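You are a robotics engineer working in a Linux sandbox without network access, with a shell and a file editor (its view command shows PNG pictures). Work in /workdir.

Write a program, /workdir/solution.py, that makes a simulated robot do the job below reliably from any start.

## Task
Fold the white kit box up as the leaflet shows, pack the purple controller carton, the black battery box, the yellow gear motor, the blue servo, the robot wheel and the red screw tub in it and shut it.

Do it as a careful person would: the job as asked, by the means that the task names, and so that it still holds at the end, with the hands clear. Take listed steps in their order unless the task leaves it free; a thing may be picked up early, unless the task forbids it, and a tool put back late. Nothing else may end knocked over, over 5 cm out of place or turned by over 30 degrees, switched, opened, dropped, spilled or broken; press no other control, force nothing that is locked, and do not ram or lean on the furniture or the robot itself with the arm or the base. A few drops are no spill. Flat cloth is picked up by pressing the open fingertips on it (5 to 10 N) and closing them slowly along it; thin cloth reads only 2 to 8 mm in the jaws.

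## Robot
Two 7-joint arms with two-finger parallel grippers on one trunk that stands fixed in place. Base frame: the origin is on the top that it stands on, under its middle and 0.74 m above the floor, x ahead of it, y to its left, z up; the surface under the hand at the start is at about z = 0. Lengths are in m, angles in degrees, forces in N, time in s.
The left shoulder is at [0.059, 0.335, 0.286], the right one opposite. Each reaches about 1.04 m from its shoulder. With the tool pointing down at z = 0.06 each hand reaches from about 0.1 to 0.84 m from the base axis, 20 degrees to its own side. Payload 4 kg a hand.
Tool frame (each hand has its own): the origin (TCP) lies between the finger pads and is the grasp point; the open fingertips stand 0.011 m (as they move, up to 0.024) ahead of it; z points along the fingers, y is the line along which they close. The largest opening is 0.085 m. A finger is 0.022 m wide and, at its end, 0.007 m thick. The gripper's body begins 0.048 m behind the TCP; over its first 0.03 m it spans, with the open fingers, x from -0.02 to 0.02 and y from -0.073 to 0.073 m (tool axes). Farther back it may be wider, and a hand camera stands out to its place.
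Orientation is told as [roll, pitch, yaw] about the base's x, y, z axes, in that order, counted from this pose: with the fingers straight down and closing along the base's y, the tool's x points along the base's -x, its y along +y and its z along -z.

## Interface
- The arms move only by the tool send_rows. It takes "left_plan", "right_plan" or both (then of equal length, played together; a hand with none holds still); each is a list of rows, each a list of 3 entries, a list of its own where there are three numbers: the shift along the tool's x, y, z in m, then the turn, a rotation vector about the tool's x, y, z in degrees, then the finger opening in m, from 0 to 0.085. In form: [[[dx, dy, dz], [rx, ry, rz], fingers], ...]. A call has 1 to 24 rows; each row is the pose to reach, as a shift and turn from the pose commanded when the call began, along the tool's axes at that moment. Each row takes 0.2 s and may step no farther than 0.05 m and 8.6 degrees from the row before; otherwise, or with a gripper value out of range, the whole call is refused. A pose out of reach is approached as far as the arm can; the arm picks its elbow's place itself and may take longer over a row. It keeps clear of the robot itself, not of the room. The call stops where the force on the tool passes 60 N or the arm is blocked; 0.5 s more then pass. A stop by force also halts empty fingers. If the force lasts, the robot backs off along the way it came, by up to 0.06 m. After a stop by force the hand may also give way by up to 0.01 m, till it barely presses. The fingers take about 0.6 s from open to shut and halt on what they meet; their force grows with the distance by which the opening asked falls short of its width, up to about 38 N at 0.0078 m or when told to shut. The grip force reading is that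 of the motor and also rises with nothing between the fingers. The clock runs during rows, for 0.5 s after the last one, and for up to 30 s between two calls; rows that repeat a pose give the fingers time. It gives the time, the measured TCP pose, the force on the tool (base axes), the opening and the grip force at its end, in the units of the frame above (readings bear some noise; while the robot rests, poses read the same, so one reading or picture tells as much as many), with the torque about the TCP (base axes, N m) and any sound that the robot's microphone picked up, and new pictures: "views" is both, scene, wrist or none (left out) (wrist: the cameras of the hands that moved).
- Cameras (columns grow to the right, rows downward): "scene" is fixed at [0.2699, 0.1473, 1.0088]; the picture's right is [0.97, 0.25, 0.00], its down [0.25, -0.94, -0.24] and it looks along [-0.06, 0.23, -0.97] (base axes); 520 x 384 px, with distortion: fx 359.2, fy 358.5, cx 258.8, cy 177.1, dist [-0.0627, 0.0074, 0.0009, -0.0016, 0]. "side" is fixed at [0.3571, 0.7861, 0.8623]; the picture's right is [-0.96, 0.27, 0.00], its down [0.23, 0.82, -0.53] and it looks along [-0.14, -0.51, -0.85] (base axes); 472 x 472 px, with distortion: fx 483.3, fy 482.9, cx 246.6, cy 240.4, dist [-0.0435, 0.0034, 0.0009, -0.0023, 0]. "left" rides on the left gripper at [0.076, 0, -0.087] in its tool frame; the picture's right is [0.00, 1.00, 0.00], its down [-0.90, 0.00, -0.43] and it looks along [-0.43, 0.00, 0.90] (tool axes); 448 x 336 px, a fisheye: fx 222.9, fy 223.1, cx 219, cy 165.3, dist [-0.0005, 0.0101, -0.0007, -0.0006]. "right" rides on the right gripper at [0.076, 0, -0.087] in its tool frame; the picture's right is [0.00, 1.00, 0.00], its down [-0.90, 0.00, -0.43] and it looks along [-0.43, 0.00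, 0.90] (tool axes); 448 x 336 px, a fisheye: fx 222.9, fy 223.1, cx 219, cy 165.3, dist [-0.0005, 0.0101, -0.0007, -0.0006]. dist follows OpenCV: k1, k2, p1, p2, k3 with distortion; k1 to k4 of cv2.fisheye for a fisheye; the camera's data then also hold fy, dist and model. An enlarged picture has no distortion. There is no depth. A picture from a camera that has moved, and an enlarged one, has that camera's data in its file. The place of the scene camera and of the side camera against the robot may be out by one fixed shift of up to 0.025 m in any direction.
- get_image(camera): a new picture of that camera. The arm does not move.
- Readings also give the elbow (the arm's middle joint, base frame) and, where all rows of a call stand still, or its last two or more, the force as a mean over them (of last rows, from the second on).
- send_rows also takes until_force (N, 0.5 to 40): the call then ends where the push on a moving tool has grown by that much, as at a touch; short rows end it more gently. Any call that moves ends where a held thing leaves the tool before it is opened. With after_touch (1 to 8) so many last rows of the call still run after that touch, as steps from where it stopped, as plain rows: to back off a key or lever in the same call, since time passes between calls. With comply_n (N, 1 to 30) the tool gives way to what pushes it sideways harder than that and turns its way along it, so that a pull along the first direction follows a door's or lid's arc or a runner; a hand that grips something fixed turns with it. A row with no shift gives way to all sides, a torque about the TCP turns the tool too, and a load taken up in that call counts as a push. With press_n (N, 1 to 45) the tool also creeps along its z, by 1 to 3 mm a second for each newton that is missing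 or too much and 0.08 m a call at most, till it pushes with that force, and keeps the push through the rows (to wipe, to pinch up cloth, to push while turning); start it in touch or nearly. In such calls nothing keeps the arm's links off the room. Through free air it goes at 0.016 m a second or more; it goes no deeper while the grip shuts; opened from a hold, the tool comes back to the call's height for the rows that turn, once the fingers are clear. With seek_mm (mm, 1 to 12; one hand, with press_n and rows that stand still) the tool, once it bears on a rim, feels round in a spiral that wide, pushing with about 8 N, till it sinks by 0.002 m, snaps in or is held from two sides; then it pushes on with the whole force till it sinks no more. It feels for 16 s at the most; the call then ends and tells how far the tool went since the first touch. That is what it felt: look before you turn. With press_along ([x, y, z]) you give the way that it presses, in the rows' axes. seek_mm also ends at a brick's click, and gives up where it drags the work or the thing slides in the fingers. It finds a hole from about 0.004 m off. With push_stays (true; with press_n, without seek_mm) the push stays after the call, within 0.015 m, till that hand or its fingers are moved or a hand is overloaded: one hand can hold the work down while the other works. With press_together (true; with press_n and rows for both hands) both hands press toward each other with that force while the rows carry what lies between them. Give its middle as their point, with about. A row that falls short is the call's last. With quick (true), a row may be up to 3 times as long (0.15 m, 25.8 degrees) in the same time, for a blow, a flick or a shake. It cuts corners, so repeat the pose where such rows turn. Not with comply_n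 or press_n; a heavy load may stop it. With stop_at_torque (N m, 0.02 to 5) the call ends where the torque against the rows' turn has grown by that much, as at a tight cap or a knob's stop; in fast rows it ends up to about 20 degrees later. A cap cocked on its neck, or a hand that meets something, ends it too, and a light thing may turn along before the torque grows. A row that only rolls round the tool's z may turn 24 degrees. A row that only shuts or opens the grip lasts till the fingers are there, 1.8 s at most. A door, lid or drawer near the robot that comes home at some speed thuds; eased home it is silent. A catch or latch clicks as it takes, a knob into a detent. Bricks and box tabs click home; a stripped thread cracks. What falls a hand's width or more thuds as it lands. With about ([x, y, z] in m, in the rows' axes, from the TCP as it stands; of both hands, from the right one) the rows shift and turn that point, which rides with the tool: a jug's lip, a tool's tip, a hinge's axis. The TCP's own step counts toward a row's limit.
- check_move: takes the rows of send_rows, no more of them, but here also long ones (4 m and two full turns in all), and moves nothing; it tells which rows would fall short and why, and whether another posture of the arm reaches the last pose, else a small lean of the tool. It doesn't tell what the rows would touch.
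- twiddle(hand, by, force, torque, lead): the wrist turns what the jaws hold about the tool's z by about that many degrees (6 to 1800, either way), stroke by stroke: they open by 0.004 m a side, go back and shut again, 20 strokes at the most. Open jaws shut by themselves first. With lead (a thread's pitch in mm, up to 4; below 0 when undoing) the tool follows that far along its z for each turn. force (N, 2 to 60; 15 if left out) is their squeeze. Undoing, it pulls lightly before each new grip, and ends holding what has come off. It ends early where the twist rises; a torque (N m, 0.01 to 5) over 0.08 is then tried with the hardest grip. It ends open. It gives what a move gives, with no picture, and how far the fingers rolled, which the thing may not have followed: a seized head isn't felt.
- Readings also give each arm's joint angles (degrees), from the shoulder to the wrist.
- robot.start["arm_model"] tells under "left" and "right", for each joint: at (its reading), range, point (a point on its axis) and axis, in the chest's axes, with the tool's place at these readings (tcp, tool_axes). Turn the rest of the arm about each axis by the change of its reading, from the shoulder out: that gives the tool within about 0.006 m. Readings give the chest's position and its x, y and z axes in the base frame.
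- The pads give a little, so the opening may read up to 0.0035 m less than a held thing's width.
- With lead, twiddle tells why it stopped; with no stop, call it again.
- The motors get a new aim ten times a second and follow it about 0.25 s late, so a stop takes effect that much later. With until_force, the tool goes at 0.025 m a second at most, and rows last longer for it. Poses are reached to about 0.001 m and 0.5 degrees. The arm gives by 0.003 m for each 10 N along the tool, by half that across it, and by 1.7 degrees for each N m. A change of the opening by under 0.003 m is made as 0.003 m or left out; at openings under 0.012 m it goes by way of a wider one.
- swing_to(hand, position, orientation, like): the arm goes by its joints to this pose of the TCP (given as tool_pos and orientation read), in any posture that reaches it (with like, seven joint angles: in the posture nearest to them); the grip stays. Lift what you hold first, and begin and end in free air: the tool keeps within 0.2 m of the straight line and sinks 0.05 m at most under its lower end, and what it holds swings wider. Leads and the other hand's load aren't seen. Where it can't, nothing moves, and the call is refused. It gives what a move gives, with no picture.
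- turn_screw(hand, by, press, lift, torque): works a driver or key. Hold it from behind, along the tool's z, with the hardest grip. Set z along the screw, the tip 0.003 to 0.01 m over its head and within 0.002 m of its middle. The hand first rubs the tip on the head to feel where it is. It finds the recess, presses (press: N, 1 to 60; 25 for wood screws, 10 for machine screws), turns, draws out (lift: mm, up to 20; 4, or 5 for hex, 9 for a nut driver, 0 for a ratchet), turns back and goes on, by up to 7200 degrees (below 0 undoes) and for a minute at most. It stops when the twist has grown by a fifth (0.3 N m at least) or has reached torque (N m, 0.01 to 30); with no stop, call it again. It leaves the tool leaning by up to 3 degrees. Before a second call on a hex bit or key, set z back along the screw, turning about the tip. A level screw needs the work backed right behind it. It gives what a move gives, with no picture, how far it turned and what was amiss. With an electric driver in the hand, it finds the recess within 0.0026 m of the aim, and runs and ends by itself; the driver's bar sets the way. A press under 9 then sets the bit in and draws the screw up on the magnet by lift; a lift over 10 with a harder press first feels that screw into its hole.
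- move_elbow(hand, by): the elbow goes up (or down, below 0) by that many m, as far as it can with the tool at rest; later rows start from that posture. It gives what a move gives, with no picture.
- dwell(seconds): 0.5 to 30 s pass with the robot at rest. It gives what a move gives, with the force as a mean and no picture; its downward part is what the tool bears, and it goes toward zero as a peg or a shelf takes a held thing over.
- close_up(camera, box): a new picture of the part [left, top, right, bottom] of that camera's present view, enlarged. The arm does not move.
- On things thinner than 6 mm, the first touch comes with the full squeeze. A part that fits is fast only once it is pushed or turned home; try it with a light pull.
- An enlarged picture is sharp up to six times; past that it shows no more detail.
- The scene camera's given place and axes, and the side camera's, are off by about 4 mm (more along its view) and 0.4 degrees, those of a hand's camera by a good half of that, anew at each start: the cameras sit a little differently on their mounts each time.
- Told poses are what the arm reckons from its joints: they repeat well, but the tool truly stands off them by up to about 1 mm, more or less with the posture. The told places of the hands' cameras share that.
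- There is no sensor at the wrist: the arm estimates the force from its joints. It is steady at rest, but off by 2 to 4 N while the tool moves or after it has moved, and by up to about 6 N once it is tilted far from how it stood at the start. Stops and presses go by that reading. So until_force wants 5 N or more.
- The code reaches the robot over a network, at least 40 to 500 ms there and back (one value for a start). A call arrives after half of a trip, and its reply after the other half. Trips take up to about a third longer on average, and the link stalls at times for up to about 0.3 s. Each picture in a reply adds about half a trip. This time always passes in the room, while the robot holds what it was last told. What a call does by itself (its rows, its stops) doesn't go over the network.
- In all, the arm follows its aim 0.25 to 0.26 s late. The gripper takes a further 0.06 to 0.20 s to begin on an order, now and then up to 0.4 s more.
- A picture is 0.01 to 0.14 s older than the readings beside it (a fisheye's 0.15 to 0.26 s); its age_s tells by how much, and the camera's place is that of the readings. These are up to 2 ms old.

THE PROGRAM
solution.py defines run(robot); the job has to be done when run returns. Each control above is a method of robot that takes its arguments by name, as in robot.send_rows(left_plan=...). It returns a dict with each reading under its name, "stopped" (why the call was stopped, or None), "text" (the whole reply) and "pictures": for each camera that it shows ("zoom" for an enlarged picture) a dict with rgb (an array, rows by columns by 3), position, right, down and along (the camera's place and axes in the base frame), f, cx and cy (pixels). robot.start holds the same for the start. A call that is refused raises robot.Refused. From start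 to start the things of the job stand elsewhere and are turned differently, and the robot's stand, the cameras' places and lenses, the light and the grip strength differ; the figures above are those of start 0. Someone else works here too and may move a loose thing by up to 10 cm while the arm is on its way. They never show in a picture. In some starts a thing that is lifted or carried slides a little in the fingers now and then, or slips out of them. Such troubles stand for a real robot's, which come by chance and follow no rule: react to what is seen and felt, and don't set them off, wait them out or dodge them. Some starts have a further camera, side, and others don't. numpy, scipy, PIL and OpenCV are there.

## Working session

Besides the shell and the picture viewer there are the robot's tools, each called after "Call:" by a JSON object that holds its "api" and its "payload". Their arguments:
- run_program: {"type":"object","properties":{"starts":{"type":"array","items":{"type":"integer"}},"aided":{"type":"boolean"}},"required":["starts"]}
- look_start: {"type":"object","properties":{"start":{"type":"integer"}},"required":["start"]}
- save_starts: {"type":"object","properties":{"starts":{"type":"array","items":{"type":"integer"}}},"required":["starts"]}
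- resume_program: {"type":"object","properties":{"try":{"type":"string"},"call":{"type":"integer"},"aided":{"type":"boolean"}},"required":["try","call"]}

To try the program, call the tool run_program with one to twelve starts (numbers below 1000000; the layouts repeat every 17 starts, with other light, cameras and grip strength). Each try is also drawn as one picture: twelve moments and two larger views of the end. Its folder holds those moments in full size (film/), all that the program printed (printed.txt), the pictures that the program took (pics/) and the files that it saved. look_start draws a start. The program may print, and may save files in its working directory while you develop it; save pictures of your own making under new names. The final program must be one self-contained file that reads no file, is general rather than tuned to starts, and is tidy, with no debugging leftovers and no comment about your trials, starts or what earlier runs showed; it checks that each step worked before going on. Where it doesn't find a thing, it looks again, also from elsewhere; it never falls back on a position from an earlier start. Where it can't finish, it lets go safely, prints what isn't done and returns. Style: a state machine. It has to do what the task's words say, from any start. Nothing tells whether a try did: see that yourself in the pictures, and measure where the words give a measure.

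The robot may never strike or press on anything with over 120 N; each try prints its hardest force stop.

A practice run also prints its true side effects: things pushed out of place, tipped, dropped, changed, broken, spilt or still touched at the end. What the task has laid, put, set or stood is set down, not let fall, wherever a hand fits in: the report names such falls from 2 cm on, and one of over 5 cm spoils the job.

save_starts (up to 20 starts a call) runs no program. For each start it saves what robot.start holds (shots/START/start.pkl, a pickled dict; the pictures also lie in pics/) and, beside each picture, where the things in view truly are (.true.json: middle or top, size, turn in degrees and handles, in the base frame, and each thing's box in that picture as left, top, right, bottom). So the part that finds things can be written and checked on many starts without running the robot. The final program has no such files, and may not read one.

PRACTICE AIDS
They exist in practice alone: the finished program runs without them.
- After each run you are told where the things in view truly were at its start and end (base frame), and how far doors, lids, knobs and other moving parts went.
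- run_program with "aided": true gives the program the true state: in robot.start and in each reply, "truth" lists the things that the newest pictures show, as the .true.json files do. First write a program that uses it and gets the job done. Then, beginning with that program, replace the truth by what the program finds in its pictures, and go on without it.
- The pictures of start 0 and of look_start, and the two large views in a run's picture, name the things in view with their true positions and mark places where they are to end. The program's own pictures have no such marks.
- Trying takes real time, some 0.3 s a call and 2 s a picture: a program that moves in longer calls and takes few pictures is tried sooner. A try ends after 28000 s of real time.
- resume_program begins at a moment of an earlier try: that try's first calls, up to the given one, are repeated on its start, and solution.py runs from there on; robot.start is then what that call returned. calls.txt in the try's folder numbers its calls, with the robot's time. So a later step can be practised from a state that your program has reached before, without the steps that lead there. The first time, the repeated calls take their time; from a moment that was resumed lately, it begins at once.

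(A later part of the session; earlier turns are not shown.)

View /workdir/v/a.png

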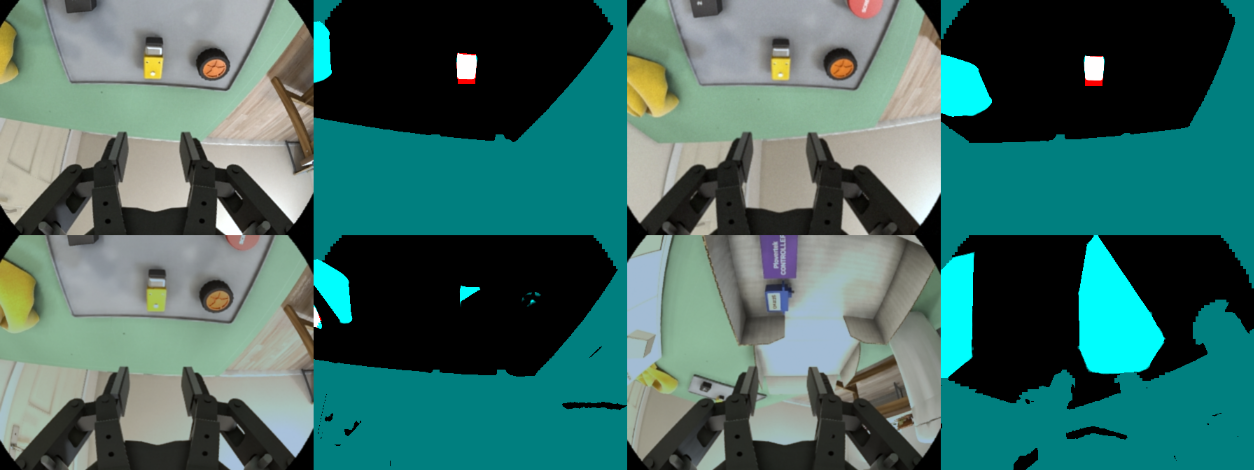

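```bash
cd /workdir && cat src/10_geometry.py src/20_planner.py
```

```text
import collections
import copy
import itertools
import re

import cv2
import numpy as np
from scipy import ndimage, optimize, sparse, spatial
from scipy.spatial.transform import Rotation

# ---------------------------------------------------------------- geometry

X, Y, Z = np.eye(3)
TOOL_DOWN = np.diag([-1.0, 1.0, -1.0])
HANDS = ("left", "right")
OTHER = {"left": "right", "right": "left"}


class Trouble(Exception):
    """A step did not work out."""


def vec(*values):
    return np.array(values, float)


def unit(v):
    return v / np.maximum(np.linalg.norm(v, axis=-1, keepdims=True), 1e-12)


def dot(a, b):
    return np.sum(a * b, -1)


def turn(axis, degrees):
    return Rotation.from_rotvec(unit(np.asarray(axis, float)) * np.radians(degrees)).as_matrix()


def wrap(degrees, period=360.0):
    return (degrees + period / 2) % period - period / 2


def polar(radius, degrees):
    return radius * np.cos(np.radians(degrees)), radius * np.sin(np.radians(degrees))


class Frame:
    """A rigid placement: origin and axes (columns) in the parent's frame."""

    def __init__(self, origin=(0, 0, 0), axes=np.eye(3)):
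        self.origin, self.axes = np.array(origin, float), np.array(axes, float)

    @classmethod
    def on_table(cls, x, y, yaw):
        return cls((x, y, 0), turn(Z, yaw))

    @property
    def yaw(self):
        return np.degrees(np.arctan2(self.axes[1, 0], self.axes[0, 0]))

    def __call__(self, points):
        return np.asarray(points, float) @ self.axes.T + self.origin

    def local(self, points):
        return (np.asarray(points, float) - self.origin) @ self.axes

    def __matmul__(self, other):
        return Frame(self(other.origin), self.axes @ other.axes)

    def moved(self, dx, dy, dyaw=0.0):
        return self @ Frame.on_table(dx, dy, dyaw)


class Block:
    """An obstacle: a box between two corners of a frame."""

    def __init__(self, frame, low, high):
        low, high = np.minimum(low, high), np.maximum(low, high)
        self.frame, self.half = Frame(frame((low + high) / 2), frame.axes), (high - low) / 2

    def distance(self, points):
        d = np.abs(self.frame.local(points)) - self.half
        out = np.maximum(d, 0)
        return np.sqrt(np.einsum("...i,...i", out, out)) + np.minimum(d.max(-1), 0)


class Post:
    """An obstacle: an upright cylinder."""

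    def __init__(self, x, y, radius, foot, top):
        self.x, self.y, self.radius, self.foot, self.top = x, y, radius, foot, top

    def distance(self, points):
        a = np.hypot(points[..., 0] - self.x, points[..., 1] - self.y) - self.radius
        b = np.maximum(points[..., 2] - self.top, self.foot - points[..., 2])
        return np.hypot(np.maximum(a, 0), np.maximum(b, 0)) + np.minimum(np.maximum(a, b), 0)


def clearance(obstacles, points, radii=0.0):
    """The least distance of spheres (last but one axis) from the obstacles."""
    least = np.full(points.shape[:-2], 1.0)
    for obstacle in obstacles:
        least = np.minimum(least, (obstacle.distance(points) - radii).min(-1, initial=1.0))
    return least


# ---------------------------------------------------------------- the blank
# Box frame: origin under the middle of the floor, x to the box's right, y towards the lid.

CARD = 0.0016
HALF_X, HALF_Y, HEIGHT = 0.101, 0.0745, 0.054


class Panel:
    """A piece of the blank: its parent, a point of its crease, the way it lies from there, its outline (mm)."""

    def __init__(self, parent, crease, outward, outline):
        self.parent = parent
        self.outline = np.c_[np.array(outline, float) / 1000, np.full(len(outline), CARD / 2)]
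        self.outward = vec(*outward, 0)
        self.crease = vec(crease[0] / 1000, crease[1] / 1000, CARD / 2)
        self.length = ((self.outline - self.crease) @ self.outward).max()
        self.hinge = Frame(self.crease * (1, 1, 0), np.c_[self.outward, np.cross(Z, self.outward), Z])

    def bend(self, degrees):
        axes = turn(np.cross(self.outward, Z), degrees)
        return Frame(self.crease - axes @ self.crease, axes)


def mirrored(half):
    return half + [(-x, y) for x, y in reversed(half)]


def blank_panels():
    panels = {
        "floor": Panel(None, (0, 0), (1, 0), mirrored([(101, -74.8), (101, 74.3)])),
        "front wall": Panel("floor", (0, -74.8), (0, -1), mirrored([(102, -74.8), (102, -127.8)])),
        "wall top": Panel("front wall", (0, -127.8), (0, -1), mirrored([(99, -127.8), (99, -132.6)])),
        "inner wall": Panel("wall top", (0, -132.6), (0, -1), mirrored(
            [(99, -132.6), (96, -184.7), (74, -184.7), (72, -186.7), (41, -186.7), (39, -184.7)])),
        "back wall": Panel("floor", (0, 74.3), (0, 1), mirrored([(101.7, 74.3), (101.7, 127.7)])),
        "lid": Panel("back wall", (0, 127.7), (0, 1), mirrored([(97.3, 127.7), (97.3, 269.7)])),
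        "tuck flap": Panel("lid", (0, 269.7), (0, 1), mirrored([(93.3, 269.7), (81.6, 315)])),
    }
    side = [(101, -72.5), (154.2, -72.5), (154.2, 72.5), (101, 72.5)]
    ear = [(103.4, 72.2), (152.6, 72.2), (152.6, 112.8), (142.8, 132.4), (103.4, 132.4)]
    wing = [(97.3, 134.3), (107.3, 136.8), (116.8, 143.2), (125, 153), (134.2, 167.3), (143.2, 184.8),
            (143.2, 248), (97.3, 266.3)]
    for name, s in (("left", -1), ("right", 1)):
        panels[name + " side"] = Panel("floor", (s * 101, 0), (s, 0), [(s * x, y) for x, y in side])
        for end, e in (("front", -1), ("back", 1)):
            panels[f"{name} {end} ear"] = Panel(name + " side", (s * 128, e * 72.2), (0, e),
                                                [(s * x, e * y) for x, y in ear])
        panels[name + " wing"] = Panel("lid", (s * 97.3, 216.5), (s, 0), [(s * x, y) for x, y in wing])
    return panels


PANELS = blank_panels()
FLOOR_CORNERS = PANELS["floor"].outline


def panel_frames(box, folds):
    """Where each panel is, for the box's frame and its creases' angles."""
    frames = {None: box}
    for name, panel in PANELS.items():
        frames[name] = frames[panel.parent] @ panel.bend(folds.get(name, 0.0))
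    return frames


def standing_blocks(box, folds, but=(), lowest=0.01):
    """The panels that are off the table, as obstacles."""
    frames = panel_frames(box, folds)
    return [Block(frames[name], panel.outline.min(0) - CARD / 2, panel.outline.max(0) + CARD / 2)
            for name, panel in PANELS.items()
            if name not in but and frames[name](panel.outline)[:, 2].max() > lowest]


def dense_outline(outline, step):
    ends = np.roll(outline, -1, 0)
    counts = np.ceil(np.linalg.norm(ends - outline, axis=1) / step).astype(int)
    return np.concatenate([np.linspace(a, b, n, endpoint=False) for a, b, n in zip(outline, ends, counts)])


RIMS = {name: dense_outline(panel.outline, 0.02) for name, panel in PANELS.items()}


def carried_by(name, creases):
    return name is not None and (name in creases or carried_by(PANELS[name].parent, creases))


def rim_points(box, folds, moved_by=("floor",)):
    frames = panel_frames(box, folds)
    return np.concatenate([frames[name](rim) for name, rim in RIMS.items() if carried_by(name, moved_by)])


# ---------------------------------------------------------------- arms and their planning

UPPER_ARM, FOREARM, WRIST_TO_TCP = 0.4208, 0.3143, 0.3095
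ARM_FOOT = {"left": (0.06, 0.33), "right": (0.06, -0.33)}
SHOULDER_Z = 0.286
JOINT_LIMITS = np.radians([175, 126, 175, 145, 175, 117, 175])
JOINT_GIVE, TOOL_GIVE = vec(1.1, 1.2, 0.75, 0.9, 0, 0, 0) / 1000, 0.00027
FINGER_HALF_WIDTH, FINGER_THICKNESS, WIDEST = 0.011, 0.007, 0.085
FAST, EASY, SLOW, CREEP = 0.04, 0.012, 0.005, 0.003
MAST = Frame((0, 0, 0.115), turn(Y, -15.6))
POLE = [Post(0, 0, 0.047, 0, 0.085), Block(MAST, vec(-0.019, -0.019, 0), vec(0.019, 0.022, 1.0)),
        Block(Frame(), vec(-0.115, -0.035, 0.07), vec(0.055, 0.03, 0.115))]
ARM_BASE = {hand: [Post(x, y, 0.049, 0, 0.2), Post(x, y, 0.068, 0.2, 0.335)] for hand, (x, y) in ARM_FOOT.items()}
STAND = POLE + ARM_BASE["left"] + ARM_BASE["right"]

# The hand and wrist as spheres in the tool's frame: x, y, z, radius.
HAND_BODY = np.array([
    (0, 0, -0.088, 0.036), (0, 0, -0.12, 0.041), (0, 0, -0.155, 0.042), (0, 0, -0.195, 0.042),
    (0, 0, -0.235, 0.043), (0, 0, -0.272, 0.046), (0, 0, -WRIST_TO_TCP, 0.056), (0.082, 0, -0.095, 0.024),
    (0.062, -0.028, -0.15, 0.023), (0.062, 0.028, -0.15, 0.023), (-0.046, 0, -0.108, 0.024)])
TIPS = 4
UPPER_STEPS, FORE_STEPS = np.linspace(0.25, 1, 6), np.linspace(0.18, 0.84, 5)
LIMB_RADII = np.r_[np.full(5, 0.052), 0.066, np.full(5, 0.048)]
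HAND_RADII = np.r_[np.repeat([0.009, 0.011, 0.014, 0.019, 0.017], 2), HAND_BODY[:, 3]]
ARM_RADII = np.r_[HAND_RADII, LIMB_RADII]


def tip_ahead(width):
    """How far the fingertips stand ahead of the TCP at this opening."""
    sine = (width / 2 - 0.0057) / 0.0575
    return 0.011 + 0.0575 * (np.sqrt(1 - sine * sine) - 0.7654)


def hand_spheres(position, axes, width):
    """Centres of the hand's spheres; the first TIPS of them are the fingertips."""
    width = np.asarray(width, float)
    half, tip, opening = width / 2, tip_ahead(width), width / WIDEST
    finger = [(half + 0.002, tip - 0.009), (half + 0.004, tip - 0.024), (half + 0.013, tip - 0.042),
              (half * 0.6 + 0.024, tip - 0.062), (0.049 + 0.007 * opening, -0.064 - 0.02 * opening)]
    local = np.stack([np.stack([0 * y, s * y, z], -1) for y, z in finger for s in (-1, 1)], -2)
    body = np.broadcast_to(HAND_BODY[:, :3], width.shape + (len(HAND_BODY), 3))
    return np.concatenate([local, body], -2) @ np.swapaxes(axes, -1, -2) + position[..., None, :]


def limb_spheres(shoulder, elbow, wrist):
    upper = shoulder + UPPER_STEPS[:, None] * (elbow - shoulder)[..., None, :]
    fore = elbow[..., None, :] + FORE_STEPS[:, None] * (wrist - elbow)[..., None, :]
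    return np.concatenate([upper, fore], -2)


def gap_between(spheres, others, other_radii):
    """The least distance of each arm posture (spheres) from a cloud of other spheres."""
    a, b = spheres.reshape(-1, 3).astype(np.float32), others.reshape(-1, 3).astype(np.float32)
    squares = (a * a).sum(1)[:, None] + (b * b).sum(1) - 2 * a @ b.T
    reach = np.resize(other_radii, len(b)).astype(np.float32)
    nearest = (np.sqrt(np.maximum(squares, 0)) - reach).min(1)
    return (nearest.reshape(spheres.shape[:-1]) - ARM_RADII).min(-1)


def signed_angle(a, b, axis):
    return np.arctan2(dot(np.cross(a, b), axis), dot(a, b))


class Arm:
    """Kinematics of one arm."""

    def __init__(self, hand, start):
        model, chest = start["arm_model"][hand], np.array(start["chest position"])
        self.hand, self.shoulder = hand, vec(*ARM_FOOT[hand], SHOULDER_Z)
        self.zero, self.points = np.radians(model["at"]), np.array(model["point"]) + chest
        self.pivots, self.tcp = unit(np.array(model["axis"])), np.array(model["tcp"]) + chest
        self.tool = Rotation.from_matrix(np.array(model["tool_axes"]).T).as_matrix()
        twist = -np.sign(self.pivots[0, 2])
        self.signs = vec(twist, 1, twist, 1, twist, 1, twist)

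    def forward(self, joints):
        """TCP, tool axes and each joint's point and axis for rows of joint angles."""
        count = len(joints)
        axes, shift, points, pivots = np.tile(np.eye(3), (count, 1, 1)), np.zeros((count, 3)), [], []
        for point, pivot, angles in zip(self.points, self.pivots, (joints - self.zero).T):
            points.append(axes @ point + shift)
            pivots.append(axes @ pivot)
            axes = axes @ Rotation.from_rotvec(angles[:, None] * pivot).as_matrix()
            shift = points[-1] - axes @ point
        return axes @ self.tcp + shift, axes @ self.tool, np.stack(points, 1), np.stack(pivots, 1)

    def give(self, joints):
        """How far the tool yields for each newton (3 by 3) in this posture."""
        tcp, _, points, pivots = (a[0] for a in self.forward(joints[None]))
        levers = np.cross(pivots, tcp - points).T
        return (levers * JOINT_GIVE) @ levers.T + TOOL_GIVE * np.eye(3)

    def spheres(self, joints, width):
        position, axes, points, _ = self.forward(joints)
        return np.concatenate([hand_spheres(position, axes, np.full(len(joints), width)),
                               limb_spheres(self.shoulder, points[:, 3], points[:, 5])], -2)

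    def inverse(self, position, axes, swivel):
        """For ways of poses: near joint angles, the limbs' spheres and the room left in the joints (as a length)."""
        wrist = position - axes[..., 2] * WRIST_TO_TCP
        span = np.linalg.norm(wrist - self.shoulder, axis=-1, keepdims=True)
        line, reach = unit(wrist - self.shoulder), np.clip(span, 0.15, UPPER_ARM + FOREARM - 1e-3)
        side = unit(np.cross(Z, line))
        out = np.cos(swivel)[..., None] * np.cross(line, side) + np.sin(swivel)[..., None] * side
        along = (UPPER_ARM ** 2 - FOREARM ** 2 + reach ** 2) / (2 * reach)
        elbow = self.shoulder + along * line + np.sqrt(np.maximum(UPPER_ARM ** 2 - along ** 2, 0)) * out
        upper, fore, tool = unit(elbow - self.shoulder), unit(wrist - elbow), axes[..., 2]
        pivot4 = unit(np.cross(upper, fore))
        pivot2, pivot6 = unit(np.cross(Z, upper)), unit(np.cross(fore, tool))
        pivot2 = pivot2 * np.where(dot(pivot2, pivot4) < -0.3, -1, 1)[..., None]
        pivot6 = pivot6 * np.where(dot(pivot6, pivot4) < -0.3, -1, 1)[..., None]
        joints = self.signs * np.stack([
            np.arctan2(pivot2[..., 0], pivot2[..., 1]), signed_angle(Z, upper, pivot2),
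            signed_angle(pivot2, pivot4, upper), signed_angle(upper, fore, pivot4),
            signed_angle(pivot4, pivot6, fore), signed_angle(fore, tool, pivot6),
            signed_angle(pivot6, -axes[..., 1], tool)], -1)
        room = ((JOINT_LIMITS - np.abs(joints)) * (0.1, 0.1, 0.1, 0.2, 0.1, 0.15, 0.09)).min(-1)
        room = np.minimum(room, UPPER_ARM + FOREARM - 0.008 - span[..., 0])
        room = np.minimum(room, 0.1 * (joints[..., 5] * np.sign(joints[..., :1, 5]) - 0.2))
        return joints, limb_spheres(self.shoulder, elbow, wrist), room

    def refine(self, joints, position, axes):
        """The joint angles next to these that reach the pose exactly."""
        for _ in range(8):
            tcp, tool, points, pivots = (a[0] for a in self.forward(joints[None]))
            error = np.r_[position - tcp, 0.3 * Rotation.from_matrix(axes @ tool.T).as_rotvec()]
            jacobian = np.r_[np.cross(pivots, tcp - points).T, 0.3 * pivots.T]
            joints = joints + jacobian.T @ np.linalg.solve(jacobian @ jacobian.T + 2e-4 * np.eye(6), error)
        return joints


class Stroke:
    """A way for the fingertips: rows of x, y, z, opening, pace (m a row) and, where it bears down, the force;
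    the tool's axes for all rows or for each."""

    def __init__(self, rows, axes, price=0.0, **note):
        self.rows = np.array([(*row, 0.0)[:6] for row in rows], float)
        self.axes, self.price, self.note = np.broadcast_to(axes, (len(rows), 3, 3)), price, note

    def placed(self, frame):
        return Stroke(np.c_[frame(self.rows[:, :3]), self.rows[:, 3:]], frame.axes @ self.axes, self.price, **self.note)

    @property
    def positions(self):
        return self.rows[:, :3] - tip_ahead(self.rows[:, 3:4]) * self.axes[:, :, 2]

    def poses(self, first=0, last=None):
        return [Pose(p, axes, *row[3:]) for p, axes, row in zip(self.positions, self.axes, self.rows)][first:last]

    def key_rows(self, apart=0.03):
        """The rows that stand for the whole way."""
        marks, keys = np.c_[self.rows[:, :4], 0.1 * self.axes[:, :, 2]], {0, len(self.rows) - 1}
        while True:
            distance = np.linalg.norm(marks[:, None] - marks[sorted(keys)], axis=-1).min(1)
            if distance.max() < apart:
                return sorted(keys)
            keys.add(int(distance.argmax()))


Pose = collections.namedtuple("Pose", "position axes width pace load", defaults=[FAST, 0.0])


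class Options:
    """Strokes of one kind in the frame of the work, stacked for trying them all at once."""

    def __init__(self, strokes):
        keys = strokes[0].key_rows()
        self.strokes = np.array(strokes, object)
        self.positions = np.array([stroke.positions[keys] for stroke in strokes])
        self.axes = np.array([stroke.axes[keys] for stroke in strokes])
        self.prices = np.array([stroke.price for stroke in strokes])
        self.spheres = hand_spheres(self.positions, self.axes, [stroke.rows[keys, 3] for stroke in strokes])
        self.room = (self.spheres[..., TIPS + 2:, 2] - HAND_RADII[TIPS + 2:]).min((1, 2)) + 0.012

    def avoiding(self, obstacles, keys=slice(None), allowance=0.016):
        """Take obstacles into account that keep their place in the frame of the work."""
        gap = clearance(obstacles, self.spheres[:, keys], HAND_RADII)
        self.room = np.minimum(self.room, gap.min(1) + allowance)
        return self

    def thinned(self, count):
        """A few of the options that differ most from each other."""
        good = np.flatnonzero(self.room > LEAST_ROOM)
        marks = self.spheres[good, -1][:, [0, 16, 17]].reshape(len(good), 9)
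        chosen, distance = [], 1.0 - self.prices[good]
        while len(chosen) < min(count, len(good)):
            chosen.append(np.argmax(distance - 4 * self.prices[good]))
            distance = np.minimum(distance, np.linalg.norm(marks - marks[chosen[-1]], axis=1))
        few, index = copy.copy(self), good[chosen]
        for name in ("strokes", "positions", "axes", "prices", "spheres", "room"):
            setattr(few, name, getattr(self, name)[index])
        return few

    def carried(self, frames):
        """The options in the base frame, with their last pose taken along through frames and lifted off there."""
        moving = copy.copy(self)
        parts = [(frames[0], slice(None))] + [(frame, slice(-1, None)) for frame in frames[1:]] + [(frames[-1], slice(1))]
        moving.positions = np.concatenate([frame(self.positions[:, part]) for frame, part in parts], 1)
        moving.axes = np.concatenate([frame.axes @ self.axes[:, part] for frame, part in parts], 1)
        moving.spheres = np.concatenate([frame(self.spheres[:, part]) for frame, part in parts], 1)
        return moving


ENOUGH_ROOM, SWING_ROOM, LEAST_ROOM, HIGHEST_HAND = 0.03, 0.022, 0.008, 0.82
SWIVELS = np.radians([0, -18, 18, -38, 38])

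# A stroke (in the frame of the work) as one arm can follow it.
Choice = collections.namedtuple("Choice", "hand stroke joints spheres room price")


def merit(room, price):
    return np.minimum(room, ENOUGH_ROOM) - price


class Survey:
    """The choices that one arm has, the best first."""

    def __init__(self, hand, *columns):
        self.hand, self.columns = hand, columns
        self.strokes, self.joints, self.spheres, self.room, self.price = columns

    def __len__(self):
        return len(self.room)

    def __getitem__(self, i):
        return Choice(self.hand, *(column[i] for column in self.columns))

    def only(self, index):
        return Survey(self.hand, *(column[index] for column in self.columns))

    def spread(self, most, apart):
        """The first choices that differ clearly in fingertip, wrist, camera or elbow."""
        marks = self.spheres[:, -1, [0, 16, 17, len(HAND_RADII) + 5]] * np.array([1, 1, 0.6, 0.5])[:, None]
        marks = np.concatenate([marks, self.spheres[:, 1, [0, 16]]], 1)
        free, chosen = np.ones(len(marks), bool), []
        while free.any() and len(chosen) < most:
            chosen.append(np.argmax(free))
            free &= np.linalg.norm(marks - marks[chosen[-1]], axis=-1).max(-1) > apart
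        return self.only(chosen)

    def partner(self, other):
        """The choice that goes best with one of the other arm, and the merit of the two."""
        gap = gap_between(self.spheres, other.spheres, ARM_RADII).min(1) - 0.008
        merits = merit(np.minimum(np.minimum(self.room, other.room), gap), self.price + other.price)
        return merits.max(), self[merits.argmax()]


class Planner:
    """Chooses hands, leans and elbows that keep clear of the room and of each other."""

    def __init__(self, start):
        self.arms = {hand: Arm(hand, start) for hand in HANDS}
        self.things = {}
        self.random = np.random.default_rng(0)

    def without(self, *names):
        """The same planner, blind to things that are to be touched."""
        other = copy.copy(self)
        other.things = {name: thing for name, thing in self.things.items() if name not in names}
        return other

    @property
    def room(self):
        return list(self.things.values())

    def survey(self, hand, options, frame, joints_now=None):
        """All that one arm can do of the options."""
        index = np.flatnonzero(options.room > LEAST_ROOM)
        hands = frame(options.spheres[index])
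        room = np.minimum(options.room[index], clearance(self.room + STAND, hands, HAND_RADII).min(1, initial=1))
        keep = room > LEAST_ROOM
        count = len(SWIVELS)
        index, hands, room = (np.repeat(a[keep], count, 0) for a in (index, hands, room))
        swivel = np.tile(SWIVELS, len(index) // count)
        joints, limbs, slack = self.arms[hand].inverse(
            frame(options.positions[index]), frame.axes @ options.axes[index], swivel[:, None])
        jumps = np.abs(np.diff(joints, axis=1)).max((1, 2), initial=0)
        room = np.minimum(room, np.minimum(slack.min(1, initial=1), 0.1 * (1.1 - jumps)))
        keep = room > LEAST_ROOM
        index, hands, room, swivel, joints, limbs = (a[keep] for a in (index, hands, room, swivel, joints, limbs))
        room = np.minimum(room, clearance(self.room + POLE + ARM_BASE[OTHER[hand]], limbs, LIMB_RADII).min(1, initial=1))
        price = options.prices[index] + 0.004 * np.abs(swivel)
        if joints_now is not None:
            price = price + 0.002 * np.abs(joints[:, 0] - joints_now[hand]).max(-1, initial=0)
        order = np.argsort(-merit(room, price))
        survey = Survey(hand, options.strokes[index], joints, np.concatenate([hands, limbs], -2), room, price)
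        return survey.only(order[room[order] > LEAST_ROOM])

    def alone(self, options, frame, joints_now=None, hands=HANDS):
        """The best way for a single hand, or None."""
        surveys = [self.survey(hand, options, frame, joints_now) for hand in hands]
        return max((survey[0] for survey in surveys if survey), key=lambda c: merit(c.room, c.price), default=None)

    def together(self, work, hold, frame, joints_now=None, tries=8):
        """The best working and holding hand for a step: (merit, worker, holder), or None."""
        best = None
        for hand in HANDS:
            workers = self.survey(hand, work, frame, joints_now)
            if not workers:
                continue
            holders = self.survey(OTHER[hand], hold, frame, joints_now)
            if not holders:
                continue
            workers, holders = (survey.spread(25 * tries, 0.02) for survey in (workers, holders))
            for worker in workers.spread(tries, 0.07):
                if best and merit(worker.room, worker.price) < best[0]:
                    break
                holder = holders.partner(worker)[1]
                value, worker = workers.partner(holder)
                if value + worker.price + holder.price > LEAST_ROOM and (not best or value > best[0]):
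                    best = (value, worker, holder)
        return best

    def gaps(self, hand, joints, width, obstacles, other):
        """How much room an arm has in each of some postures."""
        spheres = self.arms[hand].spheres(joints, width)
        gripper, upper_arm = spheres[:, :len(HAND_RADII)], spheres[:, len(HAND_RADII):len(HAND_RADII) + 4]
        own = np.linalg.norm(gripper[:, :, None] - upper_arm[:, None], axis=-1) - HAND_RADII[:, None] - LIMB_RADII[0]
        return np.minimum.reduce([
            clearance(self.room + POLE + ARM_BASE[OTHER[hand]] + obstacles, spheres, ARM_RADII),
            gap_between(spheres, other, ARM_RADII) - 0.008, clearance(ARM_BASE[hand], gripper, HAND_RADII), own.min((1, 2)),
            (spheres[..., 2] - ARM_RADII).min(-1) - 0.02, HIGHEST_HAND - gripper[..., 2].max(-1)])

    def rests(self, hand, joints_now, obstacles, keep_off):
        """Raised postures that are out of the way: the handiest, then those that are farther off."""
        now = joints_now[hand]
        joints = np.radians([(j1, j2, 0, j4, 0, min(180 - j2 - j4, 100), 0) for j1 in range(-160, 161, 16)
                             for j2, j4 in ((-35, 120), (-15, 100), (5, 85), (20, 70))]) + now * np.eye(7)[6]
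        gap = self.gaps(hand, joints, WIDEST, obstacles, keep_off)
        apart = gap_between(self.arms[hand].spheres(joints, WIDEST), keep_off, ARM_RADII)
        costs = np.abs(joints - now).max(1) - 6 * np.minimum(gap, 0.08) + 99 * (gap < 0.035)
        picks = dict.fromkeys(np.argmin(costs - 10 * np.minimum(apart, wanted)) for wanted in (0.1, 0.2, 0.35))
        return [joints[i] for i in picks if gap[i] >= 0.035]


class Router:
    """Finds an arm's way between two postures, while the other arm stands still."""

    def __init__(self, planner, hand, start, goal, *scene):
        self.arm, self.random, self.ends = planner.arms[hand], planner.random, np.array([start, goal])
        self.gaps = lambda joints: planner.gaps(hand, joints, *scene)
        self.end_gaps = self.gaps(self.ends)

    def towards(self, a, b):
        """The last free posture on the straight way from a to b."""
        way = np.linspace(a, b, int(np.abs(b - a).sum() / 0.06) + 3)
        off_ends = np.abs(way[:, None] - self.ends).max(-1)
        blocked = self.gaps(way) < np.minimum((self.end_gaps - 0.003 + 0.04 * off_ends).min(1), SWING_ROOM)
        return way[max(blocked.argmax() - 2, 0)] if blocked.any() else b

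    def grow(self, rounds):
        """Grow a tree of postures from each end till the two meet; each posture is kept with its way from the root."""
        trees = [[[end]] for end in self.ends]
        for count in range(rounds):
            aim = self.ends[count // 2 % 2] + self.random.uniform(0, 1) * (self.ends.mean(0) - self.ends[count // 2 % 2])
            aim = aim + self.random.normal(0, 0.4 + min(count / 150, 0.8), 7) - 0.15 * vec(0, 1, 0, 1, 0, 0, 0)
            aim, ways = np.clip(aim, 0.12 - JOINT_LIMITS, JOINT_LIMITS - 0.12), []
            aim[3] = max(aim[3], 0.3)
            for tree in trees[::(-1) ** count]:
                way = tree[np.argmin(np.linalg.norm([way[-1] for way in tree] - aim, axis=1))]
                reached = self.towards(way[-1], aim)
                ways.append(way + [reached])
                if np.abs(reached - way[-1]).max() > 0.08:
                    tree.append(ways[-1])
                met, aim = reached is aim, reached
            if met:
                return (ways[0] + ways[1][-2::-1])[::(-1) ** count]
        return None

    def shortened(self, way):
        for _ in range(40):
            marks = np.r_[0, np.cumsum(np.linalg.norm(np.diff(way, axis=0), axis=1) + 1e-9)]
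            cuts = np.sort(np.clip(self.random.uniform(-0.3, 1.3, 2), 0, 1)) * marks[-1]
            a, b = np.array([np.interp(cuts, marks, angles) for angles in np.transpose(way)]).T
            kept = [p for p, mark in zip(way, marks) if mark < cuts[0]] + [a, b] + [p for p, mark in zip(way, marks) if mark > cuts[1]]
            if len(kept) <= len(way) and self.towards(a, b) is b:
                way = kept
        return way

    def legs(self, a, b):
        """A straight way in parts over which the tool neither strays nor sinks much."""
        tips = self.arm.forward(np.linspace(a, b, 9))[0]
        stray = np.linalg.norm(tips - np.linspace(tips[0], tips[-1], 9), axis=1).max()
        if stray < 0.15 and min(tips[0, 2], tips[-1, 2]) - tips[:, 2].min() < 0.03:
            return [b]
        return self.legs(a, (a + b) / 2) + self.legs((a + b) / 2, b)

    def route(self, rounds):
        """Postures to swing through, or None."""
        way = list(self.ends)
        if self.end_gaps[1] < 0:
            return None
        if self.towards(*way) is not way[1]:
            way = self.grow(rounds)
            way = way and self.shortened(way)
        return way and [posture for a, b in zip(way, way[1:]) for posture in self.legs(a, b)]
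```

```bash
cd /workdir && cat src/30_strokes.py src/33_steps.py
```

```text
# ---------------------------------------------------------------- strokes, in the box's frame

HOVER = 0.10
EDGE_BITE = 0.005
HOLDING_FORCE, SEATING_FORCE = 24, 38
CURLED_OVER = 75
FURTHEST = {"side": 182, "wing": 182, "flap": 132}


def tool_axes(along, x_axis):
    """Tool axes with the fingers pointing along one way and the camera's side as near as may be to another."""
    along = unit(np.asarray(along, float))
    x_axis = unit(x_axis - along * (x_axis @ along))
    return np.c_[x_axis, np.cross(along, x_axis), along]


def corner_drop(axes):
    """How far the lowest corner of the shut fingertips lies under their middle."""
    return FINGER_HALF_WIDTH * abs(axes[2, 0]) + FINGER_THICKNESS * abs(axes[2, 1])


def lean_price(degrees, free=45.0):
    return 0.012 * (degrees / free) ** 2


def leaning_tools(leans, bearings=8, rolls=4):
    """Tool axes that lean from the upright by these angles, to all sides and with several rolls."""
    for lean in leans:
        for bearing in np.arange(bearings if lean else 1) * 360 / bearings:
            count = rolls if lean else 2 * rolls
            for roll in np.arange(count) * 360 / count:
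                yield lean, turn(Z, bearing) @ turn(X, lean) @ turn(Z, roll) @ TOOL_DOWN


def pressing_rows(x, y, axes):
    touch = vec(x, y, CARD + corner_drop(axes))
    return [(*(touch + unit(Z - axes[:, 2]) * HOVER), 0, FAST), (*(touch + 0.008 * Z), 0, FAST), (*touch, 0, SLOW),
            (*touch, 0, 0.008, HOLDING_FORCE)]


def holds(spots, obstacles):
    """Ways to press the card down at one of these spots (x, y, price)."""
    return Options([Stroke(pressing_rows(x, y, axes), axes, price + lean_price(lean, 80))
                    for lean, axes in leaning_tools((0, 15, 30, 45)) for x, y, price in spots]).avoiding(obstacles)


def swept_blocks(folds, changes):
    """The standing panels before, during and after a fold."""
    blocks = standing_blocks(Frame(), folds)
    for change in changes:
        moving = [name for name in PANELS if carried_by(name, change)]
        blocks += standing_blocks(Frame(), {**folds, **change}, but=set(PANELS) - set(moving), lowest=0)
    return blocks


def edge_strokes(hinge, way, spots, leans=(0, -12, 12, -24, 24, -35, 35)):
    """The shut fingers' narrow side leads along a way (outward, up, pace) across a crease."""
    strokes = []
    for (along, price), lean, facing in itertools.product(spots, leans, (1, -1)):
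        axes = turn(X, lean) @ tool_axes(-Z, facing * X)
        rows = [(out + FINGER_HALF_WIDTH, along, up + corner_drop(axes), 0, pace) for out, up, pace in way]
        strokes.append(Stroke(rows, axes, price + lean_price(lean)).placed(hinge))
    return Options(strokes)


def peel_way(length, pivot):
    """Bear on a flat panel's edge, take it up along its arc and let it spring back."""
    clear, radius = pivot + length + 0.009, length - EDGE_BITE
    arc = [(pivot + out, up, 0.007) for out, up in (polar(radius, angle) for angle in (8, 16, 30, 45, 60))]
    return [(clear, HOVER, FAST), (clear, 0.01, FAST), (clear, -0.002, SLOW), (pivot + radius, -0.0015, SLOW),
            *arc, (clear, arc[-1][1] - 0.006, EASY), (clear, 0.01, FAST)]


def flatten_strokes(name, folds):
    """Take a flat panel up and lay it over, so that it springs back to nearly upright."""
    panel, furthest = PANELS[name], FURTHEST[name.split()[-1]]
    way, radius = peel_way(panel.length, 0), panel.length - 0.014
    way.append((panel.length - 0.002, 0.003, EASY))
    for angle in np.linspace(30, furthest, 9):
        out, up = polar(radius, angle)
        way.append((out, up + 2 * CARD * max(angle - 90, 0) / 90, 0.007))
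    way += way[-1:] * 4 + [(way[-1][0], 0.06, EASY), (way[-1][0], HOVER, FAST)]
    reach = {"wing": 0.02, "side": 0.03, "flap": 0.055}[name.split()[-1]]
    spots = [(along, 0.05 * abs(along)) for along in np.linspace(-reach, reach, 5)]
    moving = [other for other in PANELS if carried_by(other, [name])]
    flat = {**folds, **{other: 172 if other == name else -85 for other in moving}}
    return edge_strokes(panel.hinge, way, spots).avoiding(standing_blocks(Frame(), flat, but=[name]))


def curl_strokes(folds):
    """Take the inner wall up and push it on till the front wall stands and the inner wall lies over the box."""
    wall, inner = PANELS["front wall"], PANELS["inner wall"]
    way = peel_way(inner.length + 0.002, wall.length + 0.0028)
    way += [(0.11, 0.002, EASY), (0.105, 0.007, SLOW), (0.098, 0.02, SLOW), (0.085, 0.028, SLOW), (0.07, 0.033, SLOW),
            (0.05, 0.045, SLOW), (0.025, 0.062, SLOW), (-0.007, 0.068, SLOW), (-0.028, 0.06, SLOW), (-0.02, 0.125, EASY)]
    spots = [(along, 0.05 * abs(along)) for along in (0, -0.022, 0.022)]
    moving = [other for other in PANELS if carried_by(other, ["front wall"])]
    return edge_strokes(wall.hinge, way, spots).avoiding(standing_blocks(Frame(), folds, but=moving))


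def ear_strokes(side, end, folds):
    """The outer finger takes an ear round its crease, the inner one takes over and shuts it against the side.

    The push is low and rising, or the ear's tip would dig into the card under it."""
    out, ahead = (-X if side == "left" else X), (-Y if end == "front" else Y)
    corner = out * (HALF_X - CARD / 2) + ahead * 0.0722
    way = [(-0.012, 0.024, HOVER, 0.067, FAST), (-0.012, 0.024, 0.016, 0.067, 0.025), (-0.05, 0.028, 0.017, 0.06, EASY),
           (-0.072, 0.031, 0.022, 0.06, SLOW), (-0.08, 0.022, 0.026, 0.05, SLOW), (-0.078, -0.004, 0.03, 0.04, SLOW),
           (-0.05, -0.004, 0.03, 0.012, 0.008), (-0.042, 0.005, 0.031, 0.012, SLOW), (-0.038, 0.005, 0.031, 0.066, EASY),
           (-0.036, -0.033, 0.028, 0.064, 0.007), (-0.024, -0.033, 0.026, 0.03, 0.007), (-0.012, -0.033, 0.026, 0.016, CREEP),
           (-0.004, -0.033, 0.026, 0.004, CREEP), (-0.004, -0.033, 0.026, 0.004, CREEP),
           (-0.045, -0.033, 0.026, 0.044, 0.008), (-0.045, -0.033, HOVER, 0.044, 0.02)]
    strokes = []
    for lean, tilt, facing in itertools.product((0, -12, 15, 28, 40), (0, -10, 10), (1, -1)):
        axes = tool_axes(-Z - ahead * np.tan(np.radians(lean)) - out * np.tan(np.radians(tilt)), facing * ahead)
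        back = FINGER_HALF_WIDTH + max(0.0, -0.026 * np.tan(np.radians(lean)))
        rows = [(*(corner + out * (pad + width / 2) + ahead * (lead + back) + Z * up), width, pace)
                for pad, lead, up, width, pace in way]
        strokes.append(Stroke(rows, axes, lean_price(lean, 60 if lean > 0 else 25) + lean_price(tilt, 18), pause=len(rows) - 2))
    moving = [name for name in PANELS if name in (f"{side} side", f"{side} {end} ear")]
    return Options(strokes).avoiding(standing_blocks(Frame(), folds, but=moving))


def lock_strokes(folds):
    """One finger rolls the inner wall over the ears and the jaws shut it against the front wall.

    The way is that of the inner finger's pad: outward, up, the opening, the tool's slant and the pace."""
    if folds.get("wall top", 0) + folds.get("inner wall", 0) < CURLED_OVER:
        way = [(0.075, 0.13, 0.014, 0, FAST), (0.075, 0.075, 0.014, 0, FAST), (0.03, 0.08, 0.03, 0, SLOW),
               (0.0, 0.08, 0.06, 0, SLOW), (-0.025, 0.075, 0.075, 0, SLOW), (-0.038, 0.056, 0.075, 0, SLOW),
               (-0.038, 0.04, 0.075, 0, SLOW)]
    else:
        way = [(-0.03, 0.13, 0.084, 14, FAST), (-0.03, 0.056, 0.084, 14, EASY), (-0.08, 0.064, 0.084, 14, SLOW),
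               (-0.036, 0.058, 0.04, 14, SLOW), (-0.038, 0.04, 0.042, 0, SLOW)]
    way += [(-0.034, 0.022, 0.05, 0, SLOW), (-0.022, 0.016, 0.026, 0, SLOW), (-0.013, 0.015, 0.014, 0, CREEP),
            *[(-0.0045, 0.015, 0.005, 0, CREEP)] * 3, *[(-0.0125, 0.015, 0.02, 0, SLOW)] * 2, (-0.0125, HOVER, 0.02, 0, 0.02)]
    strokes = []
    for along, lean, facing in itertools.product((0, -0.03, 0.03, -0.06, 0.06), (0, -12, 12, -24, 24, -35, 35), (1, -1)):
        upright = turn(X, lean) @ tool_axes(-Z, facing * Y)
        rows = [(*(vec(pad, along, up + corner_drop(upright)) + turn(Y, slant) @ X * width / 2), width, pace)
                for pad, up, width, slant, pace in way]
        stroke = Stroke(rows, [turn(Y, slant) @ upright for *_, slant, _ in way], lean_price(lean, 55) + 0.03 * abs(along),
                        pause=len(way) - 3)
        strokes.append(stroke.placed(PANELS["front wall"].hinge))
    moving = [other for other in PANELS if carried_by(other, ["front wall"]) or "front ear" in other]
    return Options(strokes).avoiding(standing_blocks(Frame(), folds, but=moving))


def seating_holds(obstacles):
    """Hold the floor down, then press on the top of the front wall, which sends the tabs home."""
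    strokes = []
    for end, lean, slant, roll in itertools.product((1, -1), (0, 15, 30, 42), (0, -14, 14), range(0, 360, 90)):
        rolled = turn(Z, roll) @ TOOL_DOWN
        top = vec(end * 0.08, -0.072, 0.0546 + corner_drop(turn(Y, lean) @ rolled))
        seating = [(*(top + 0.04 * Z), 0, 0.025), (*(top + 0.006 * Z), 0, EASY), (*top, 0, SLOW, 15),
                   *[(*top, 0, SLOW, SEATING_FORCE)] * 3, (*top, 0, SLOW, 12), (*(top + 0.06 * Z), 0, 0.02)]
        for x, y, aside, back in ((0.015, 0.045, 22, 0), (0.0, 0.05, 10, 22), (0.04, 0.035, 15, 0)):
            low, high = (turn(Y, end * a) @ turn(X, b) @ rolled for a, b in ((min(lean, aside), slant - back), (lean, slant)))
            rows = pressing_rows(end * x, y, low)
            strokes.append(Stroke(rows + rows[1::-1] + seating, [low] * 6 + [high] * len(seating),
                                  lean_price(lean, 80) + lean_price(slant, 35)))
    return Options(strokes).avoiding(obstacles, keys=slice(2))


def wall_grips(folds):
    """Ways to take hold of a standing wall."""
    walls = [(name, along) for name in SIDES if folds.get(name, 0) > 60 for along in (0, -0.04, 0.04)]
    walls += [("front wall", along) for along in (0, -0.06, 0.06) if folds.get("inner wall", 0) > 80]
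    strokes = []
    for (name, along), lean, facing in itertools.product(walls, (0, -18, 18, -36, 36), (1, -1)):
        out = -0.0024 if name == "front wall" else 0.0
        rows = [(out, along, HOVER, 0.036, FAST), (out, along, 0.026, 0.036, EASY), (out, along, 0.026, 0, SLOW)]
        strokes.append(Stroke(rows, turn(X, lean) @ tool_axes(-Z, facing * Y), lean_price(lean, 70) + 0.05 * abs(along),
                              wall=name).placed(PANELS[name].hinge))
    held = {name for name, _ in walls} | {"inner wall", "wall top"}
    return Options(strokes).avoiding(standing_blocks(Frame(), folds, but=held)) if strokes else None


def on_lid(back_wall, lid, along, above=0.0):
    """The place (y, z) of a point on the lid's outer face, so far from its crease."""
    frame = panel_frames(Frame(), {"back wall": back_wall, "lid": lid})["lid"]
    return frame(PANELS["lid"].crease + vec(0, along, -CARD / 2 - above))[1:]


def raise_strokes():
    """Pinch the tuck flap and take the lid up by it; the tool turns less than the lid, the flap's crease does the rest."""
    flap, strokes = PANELS["tuck flap"], []
    way = [(0, 0, 88, 0.09, 0.06, FAST), (0, 0, 88, 0.014, 0.06, EASY), (0, 0, 88, 0.014, 0.01, SLOW), (0, 0, 88, 0.014, 0, SLOW)]
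    way += [(88 * share, 0, 88 - 46 * share, 0.014, 0, 0.012) for share in np.linspace(0, 1, 7)]
    way += [(88, 0, 42, 0.014, 0, 0.012), (66, 0, 52, 0.014, 0, 0.012), (44, 0, 60, 0.014, 0, 0.012), (44, 0, 60, 0.014, 0.06, SLOW), (44, 0, 60, 0.075, 0.06, EASY)]
    frames = [panel_frames(Frame(), {"back wall": back_wall, "lid": lid, "tuck flap": tuck})["tuck flap"]
              for back_wall, lid, tuck, *_ in way]
    for along, lean, facing in itertools.product((0, -0.035, 0.035), (0, -15, 15, -30, 30), (1, -1)):
        grip = turn(Z, lean) @ tool_axes(-Y, facing * X)
        sunk = FINGER_HALF_WIDTH * abs(grip[1, 0])
        rows = [(*frame(flap.crease + vec(along, out + sunk, 0)), width, pace)
                for frame, (*_, out, width, pace) in zip(frames, way)]
        strokes.append(Stroke(rows, [frame.axes @ grip for frame in frames], lean_price(lean) + 0.05 * abs(along)))
    return Options(strokes)


def shut_strokes(folds):
    """The shut fingers lay the lid over; they part on it, the front one bends the tuck flap in, the rear one presses.

    The way is that of the rear fingertip: its place, the opening, the tool's slant and the pace. It begins well under
    the lid's end, for a finger at the very end would push the light box along."""
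    rest, behind = np.clip(folds["back wall"] + 0.7 * folds.get("lid", 0), 11, 26), vec(*polar(FINGER_THICKNESS, -30))
    way = [(on_lid(back_wall, lid, PANELS["lid"].length) - polar(0.023, 90 - slant) + behind + (0.004, 0), 0, slant, 0.008)
           for back_wall, lid, slant in ((rest - 1, 0, 38), (rest + 12, 0, 38), (42, 1, 35), (54, 3, 30))]
    way = [(way[0][0] + (0.036, 0.085), 0, 15, FAST), (way[0][0] + (0.024, 0), 0, 38, 0.015)] + way
    way += [(on_lid(back_wall, lid, along) + behind, 0, 30, 0.008) for back_wall, lid, along in (
        (70, 7, 0.124), (86, 10, 0.124), (90, 25, 0.118), (90, 42, 0.11), (90, 63, 0.102))]
    way += [(on_lid(90, 64, 0.097), WIDEST, 34, 0.008), (on_lid(90, 66, 0.096), WIDEST, 0, 0.008),
            (on_lid(90, 67, 0.096), 0.046, -13, SLOW), (on_lid(90, 67, 0.096), 0.046, -13, SLOW),
            (on_lid(90, 78, 0.096), 0.048, -14, CREEP), (on_lid(90, 79, 0.098), 0.07, 8, SLOW),
            (on_lid(90, 90, 0.104), 0.07, 8, CREEP), (on_lid(90, 90, 0.104), 0.07, 8, SLOW, 8), ((-0.03, 0.14), 0.07, 8, EASY)]
    strokes = []
    for along, lean, facing in itertools.product((0, -0.035, 0.035), (0, -12, 12, -24, 24, -35, 35), (1, -1)):
        upright = turn(Y, lean) @ tool_axes(-Z, facing * X)
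        aside, drop = along - FINGER_HALF_WIDTH * np.sign(lean) * np.cos(np.radians(lean)), corner_drop(upright)
        rows = [(aside, *(place + vec(*polar(width / 2, 180 - slant)) + polar(drop, 90 - slant)), width, *rest)
                for place, width, slant, *rest in way]
        axes = [turn(X, -slant) @ upright for _, _, slant, *_ in way]
        strokes.append(Stroke(rows, axes, lean_price(lean) + 0.1 * abs(along), pause=8))
    return Options(strokes)


CAMERA_ON_TOOL, CLEAREST_SIGHT = vec(0.076, 0, -0.087), turn(Y, 8)


def viewpoints(target, distance, width, earlier, blockers):
    """Poses from which the hand's camera sees a place, past spheres that might hide it and unlike earlier ones."""
    strokes = []
    for lean, sight in leaning_tools((0, 20, 40), 8, 6):
        axes, camera = sight @ CLEAREST_SIGHT, target - distance * sight[:, 2]
        line = np.linspace(camera, target, 8)
        gap = (np.linalg.norm(line[:, None] - blockers[:, :3], axis=-1) - blockers[:, 3]).min()
        price = 0.004 * lean / 40 + 0.15 * max(0.09 - gap, 0)
        price += sum(0.02 * np.exp(-np.sum((axes - other) ** 2) / 2.5) for other in earlier)
        strokes.append(Stroke([(*(camera + axes @ (Z * tip_ahead(width) - CAMERA_ON_TOOL)), width, FAST)], axes, price))
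    return Options(strokes)


# ---------------------------------------------------------------- the things to pack

Kind = collections.namedtuple("Kind", "length width height round slot")
KINDS = {
    "purple controller carton": Kind(0.054, 0.034, 0.018, False, (0.048, -0.025)),
    "black battery box": Kind(0.052, 0.028, 0.017, False, (-0.048, 0.03)),
    "yellow gear motor": Kind(0.070, 0.022, 0.020, False, (0.003, -0.021)),
    "blue servo": Kind(0.042, 0.034, 0.016, False, (0.052, 0.034)),
    "robot wheel": Kind(0.042, 0.042, 0.018, True, (-0.046, -0.027)),
    "red screw tub": Kind(0.037, 0.037, 0.019, True, (0.0, 0.038)),
}
GRIP_LEANS = (0, -15, 15, -30, 30)
TRAY_FLOOR = 0.004


def item_strokes(kind, leans, turns, rows, price=0.0):
    """Ways down to a thing that lies along x: rows of height, opening and pace."""
    strokes = []
    for lean, yaw in itertools.product(leans, turns):
        axes = turn(Z, yaw) @ turn(Y, lean) @ TOOL_DOWN
        tip = axes[:, 2] * (1, 1, 0) * 0.007 + Z * (0.003 + corner_drop(axes))
        strokes.append(Stroke([(*(tip + Z * up), width, pace) for up, width, pace in rows], axes,
                              price + lean_price(lean), lean=lean))
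    return strokes


def pick_strokes(kind, leans):
    turns, strokes = range(0, 360, 30 if kind.round else 180), []
    for wide, price in ((kind.width + 0.024, 0.0), (kind.width + 0.011, 0.008)):
        rows = [(HOVER, wide, FAST), (0.035, wide, FAST), (0, wide, EASY), (0, kind.width - 0.004, SLOW)]
        strokes += item_strokes(kind, leans, turns, rows, price)
    return Options([stroke.placed(Frame(Z * TRAY_FLOOR)) for stroke in strokes])


def slot_of(kind):
    return Frame((*kind.slot, CARD), turn(Z, 90))


def place_strokes(kind, leans, slot):
    wide = kind.width + 0.008
    rows = [(HOVER, 0, FAST), (0.07, 0, 0.02), (0, 0, 0.02), (0, wide, FAST), (HOVER, wide, 0.02)]
    return Options([stroke.placed(slot) for stroke in item_strokes(kind, leans, (0, 180), rows)])




# ---------------------------------------------------------------- the steps of the job

def spots_on(name, xs, ys, price=0.0):
    middle = PANELS[name].outline.mean(0)
    return [(x, y, price + 0.02 * np.hypot(x - middle[0], y - middle[1])) for x in xs for y in ys]


FLOOR_SPOTS = spots_on("floor", (-0.075, -0.03, 0.03, 0.075), (-0.05, 0, 0.05))
BACK_SPOTS = spots_on("back wall", (-0.06, 0, 0.06), (0.105,), 0.004)
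LID_SPOTS = spots_on("lid", (-0.075, -0.03, 0.03, 0.075), (0.15, 0.2, 0.25))

SIDES = ("left side", "right side")
EARS = ("left front ear", "right front ear", "left back ear", "right back ear")
LID_FLAPS = ("left wing", "right wing", "tuck flap")
STAGES = (SIDES, EARS, ("front wall",), ("inner wall",), LID_FLAPS, tuple(KINDS), ("back wall",), ("lid",))


def outcomes(step):
    """The creases as a step may leave them; the last is how it should."""
    if step in SIDES:
        ears = [step[:-4] + end for end in ("front ear", "back ear")]
        return [{step: angle, **dict.fromkeys(ears, -38 * (angle > 50))} for angle in (0, 25, 45, 60, 73, 100, 86)]
    if step in ("front wall", "inner wall"):
        angles = {"front wall": ((0, 0, 0), (2, 12, 15), (15, 25, 10), (60, 35, 15), (45, 28, 10)),
                  "inner wall": ((45, 28, 10), (48, 45, 45), (65, 55, 60), (90, 85, 95))}[step]
        return [dict(zip(("front wall", "wall top", "inner wall"), three)) for three in angles]
    if step == "lid":
        angles = ((22, 0, 60), (42, 15, 60), (45, 42, 60), (68, 50, 60), (85, 68, 62), (88, 80, 75), (89, 91, 88))
        return [dict(zip(("back wall", "lid", "tuck flap"), three)) for three in angles]
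    angles = {"ear": (-40, -20, 0, 25, 50, 115, 88), "wing": (0, 25, 50, 70, 105, 90), "flap": (0, 25, 40, 85, 65),
              "wall": (0, 35, 48, 22)}.get(step.split()[-1])
    return [{step: angle} for angle in angles] if angles else [{}]


HALF_SHUT = [{"back wall": back_wall, "lid": lid}
             for back_wall, lid in ((20, 0), (50, 3), (70, 5), (65, 25), (72, 45), (80, 35), (88, 25))]


def made(step, folds):
    """Whether the creases show that a step has worked."""
    if step == "inner wall":
        return folds["front wall"] > 78 and folds["wall top"] + folds["inner wall"] > 150
    if step == "lid":
        return folds["back wall"] > 80 and folds["back wall"] + folds["lid"] > 174
    return folds[step] > {"front wall": 30, "back wall": 12, "tuck flap": 48}.get(step, 62 if step in EARS else 79)


class Step:
    """What a step asks for: the options of the working and the holding hand, and the room that the card sweeps."""

    def __init__(self, name, folds):
        self.name, words, spots, slide = name, name.split(), FLOOR_SPOTS, 0.0
        if name in KINDS:
            self.work, spots, changes = place_strokes(KINDS[name], GRIP_LEANS, slot_of(KINDS[name])), None, [{"floor": 0}]
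        elif name in EARS:
            self.work, spots = ear_strokes(*words[:2], folds), FLOOR_SPOTS + BACK_SPOTS
            changes = [{name: angle} for angle in (-45, 0, 45, 90, 135, 175)]
        elif name == "front wall":
            self.work = curl_strokes(folds)
            changes = [{"front wall": angle, "wall top": 50, "inner wall": 20} for angle in (0, 45, 90)]
        elif name == "inner wall":
            self.work = lock_strokes(folds)
            changes = [{"front wall": 90, "wall top": angle, "inner wall": angle} for angle in (20, 45, 65, 90)]
        elif name in ("back wall", "lid"):
            self.work, spots, slide = raise_strokes() if name == "back wall" else shut_strokes(folds), None, 0.016
            changes = [{"floor": 0, "back wall": angle, "lid": 5} for angle in (12, 30, 50, 70, 90)]
        else:
            self.work, spots = flatten_strokes(name, folds), FLOOR_SPOTS if name in SIDES else LID_SPOTS
            changes = [{name: angle} for angle in (20, 55, 90, 135, 172)]
            if name in SIDES:
                changes += [outcomes(name)[-1], {name: 165, words[0] + " front ear": -80, words[0] + " back ear": -80}]
        swept = swept_blocks(folds, changes)
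        self.hold = seating_holds(swept) if name == "inner wall" else spots and holds(spots, swept)
        self.sweep = np.concatenate([rim_points(Frame(), {**folds, **change}, moved_by=change) for change in changes])
        self.sweep = np.r_[self.sweep, self.sweep - slide * Y] if slide else self.sweep
        self.backing = PANELS[name if name in SIDES + LID_FLAPS + ("front wall",) else "floor"].outline
        self.rough = self.work.thinned(16), self.hold and self.hold.thinned(110)
```

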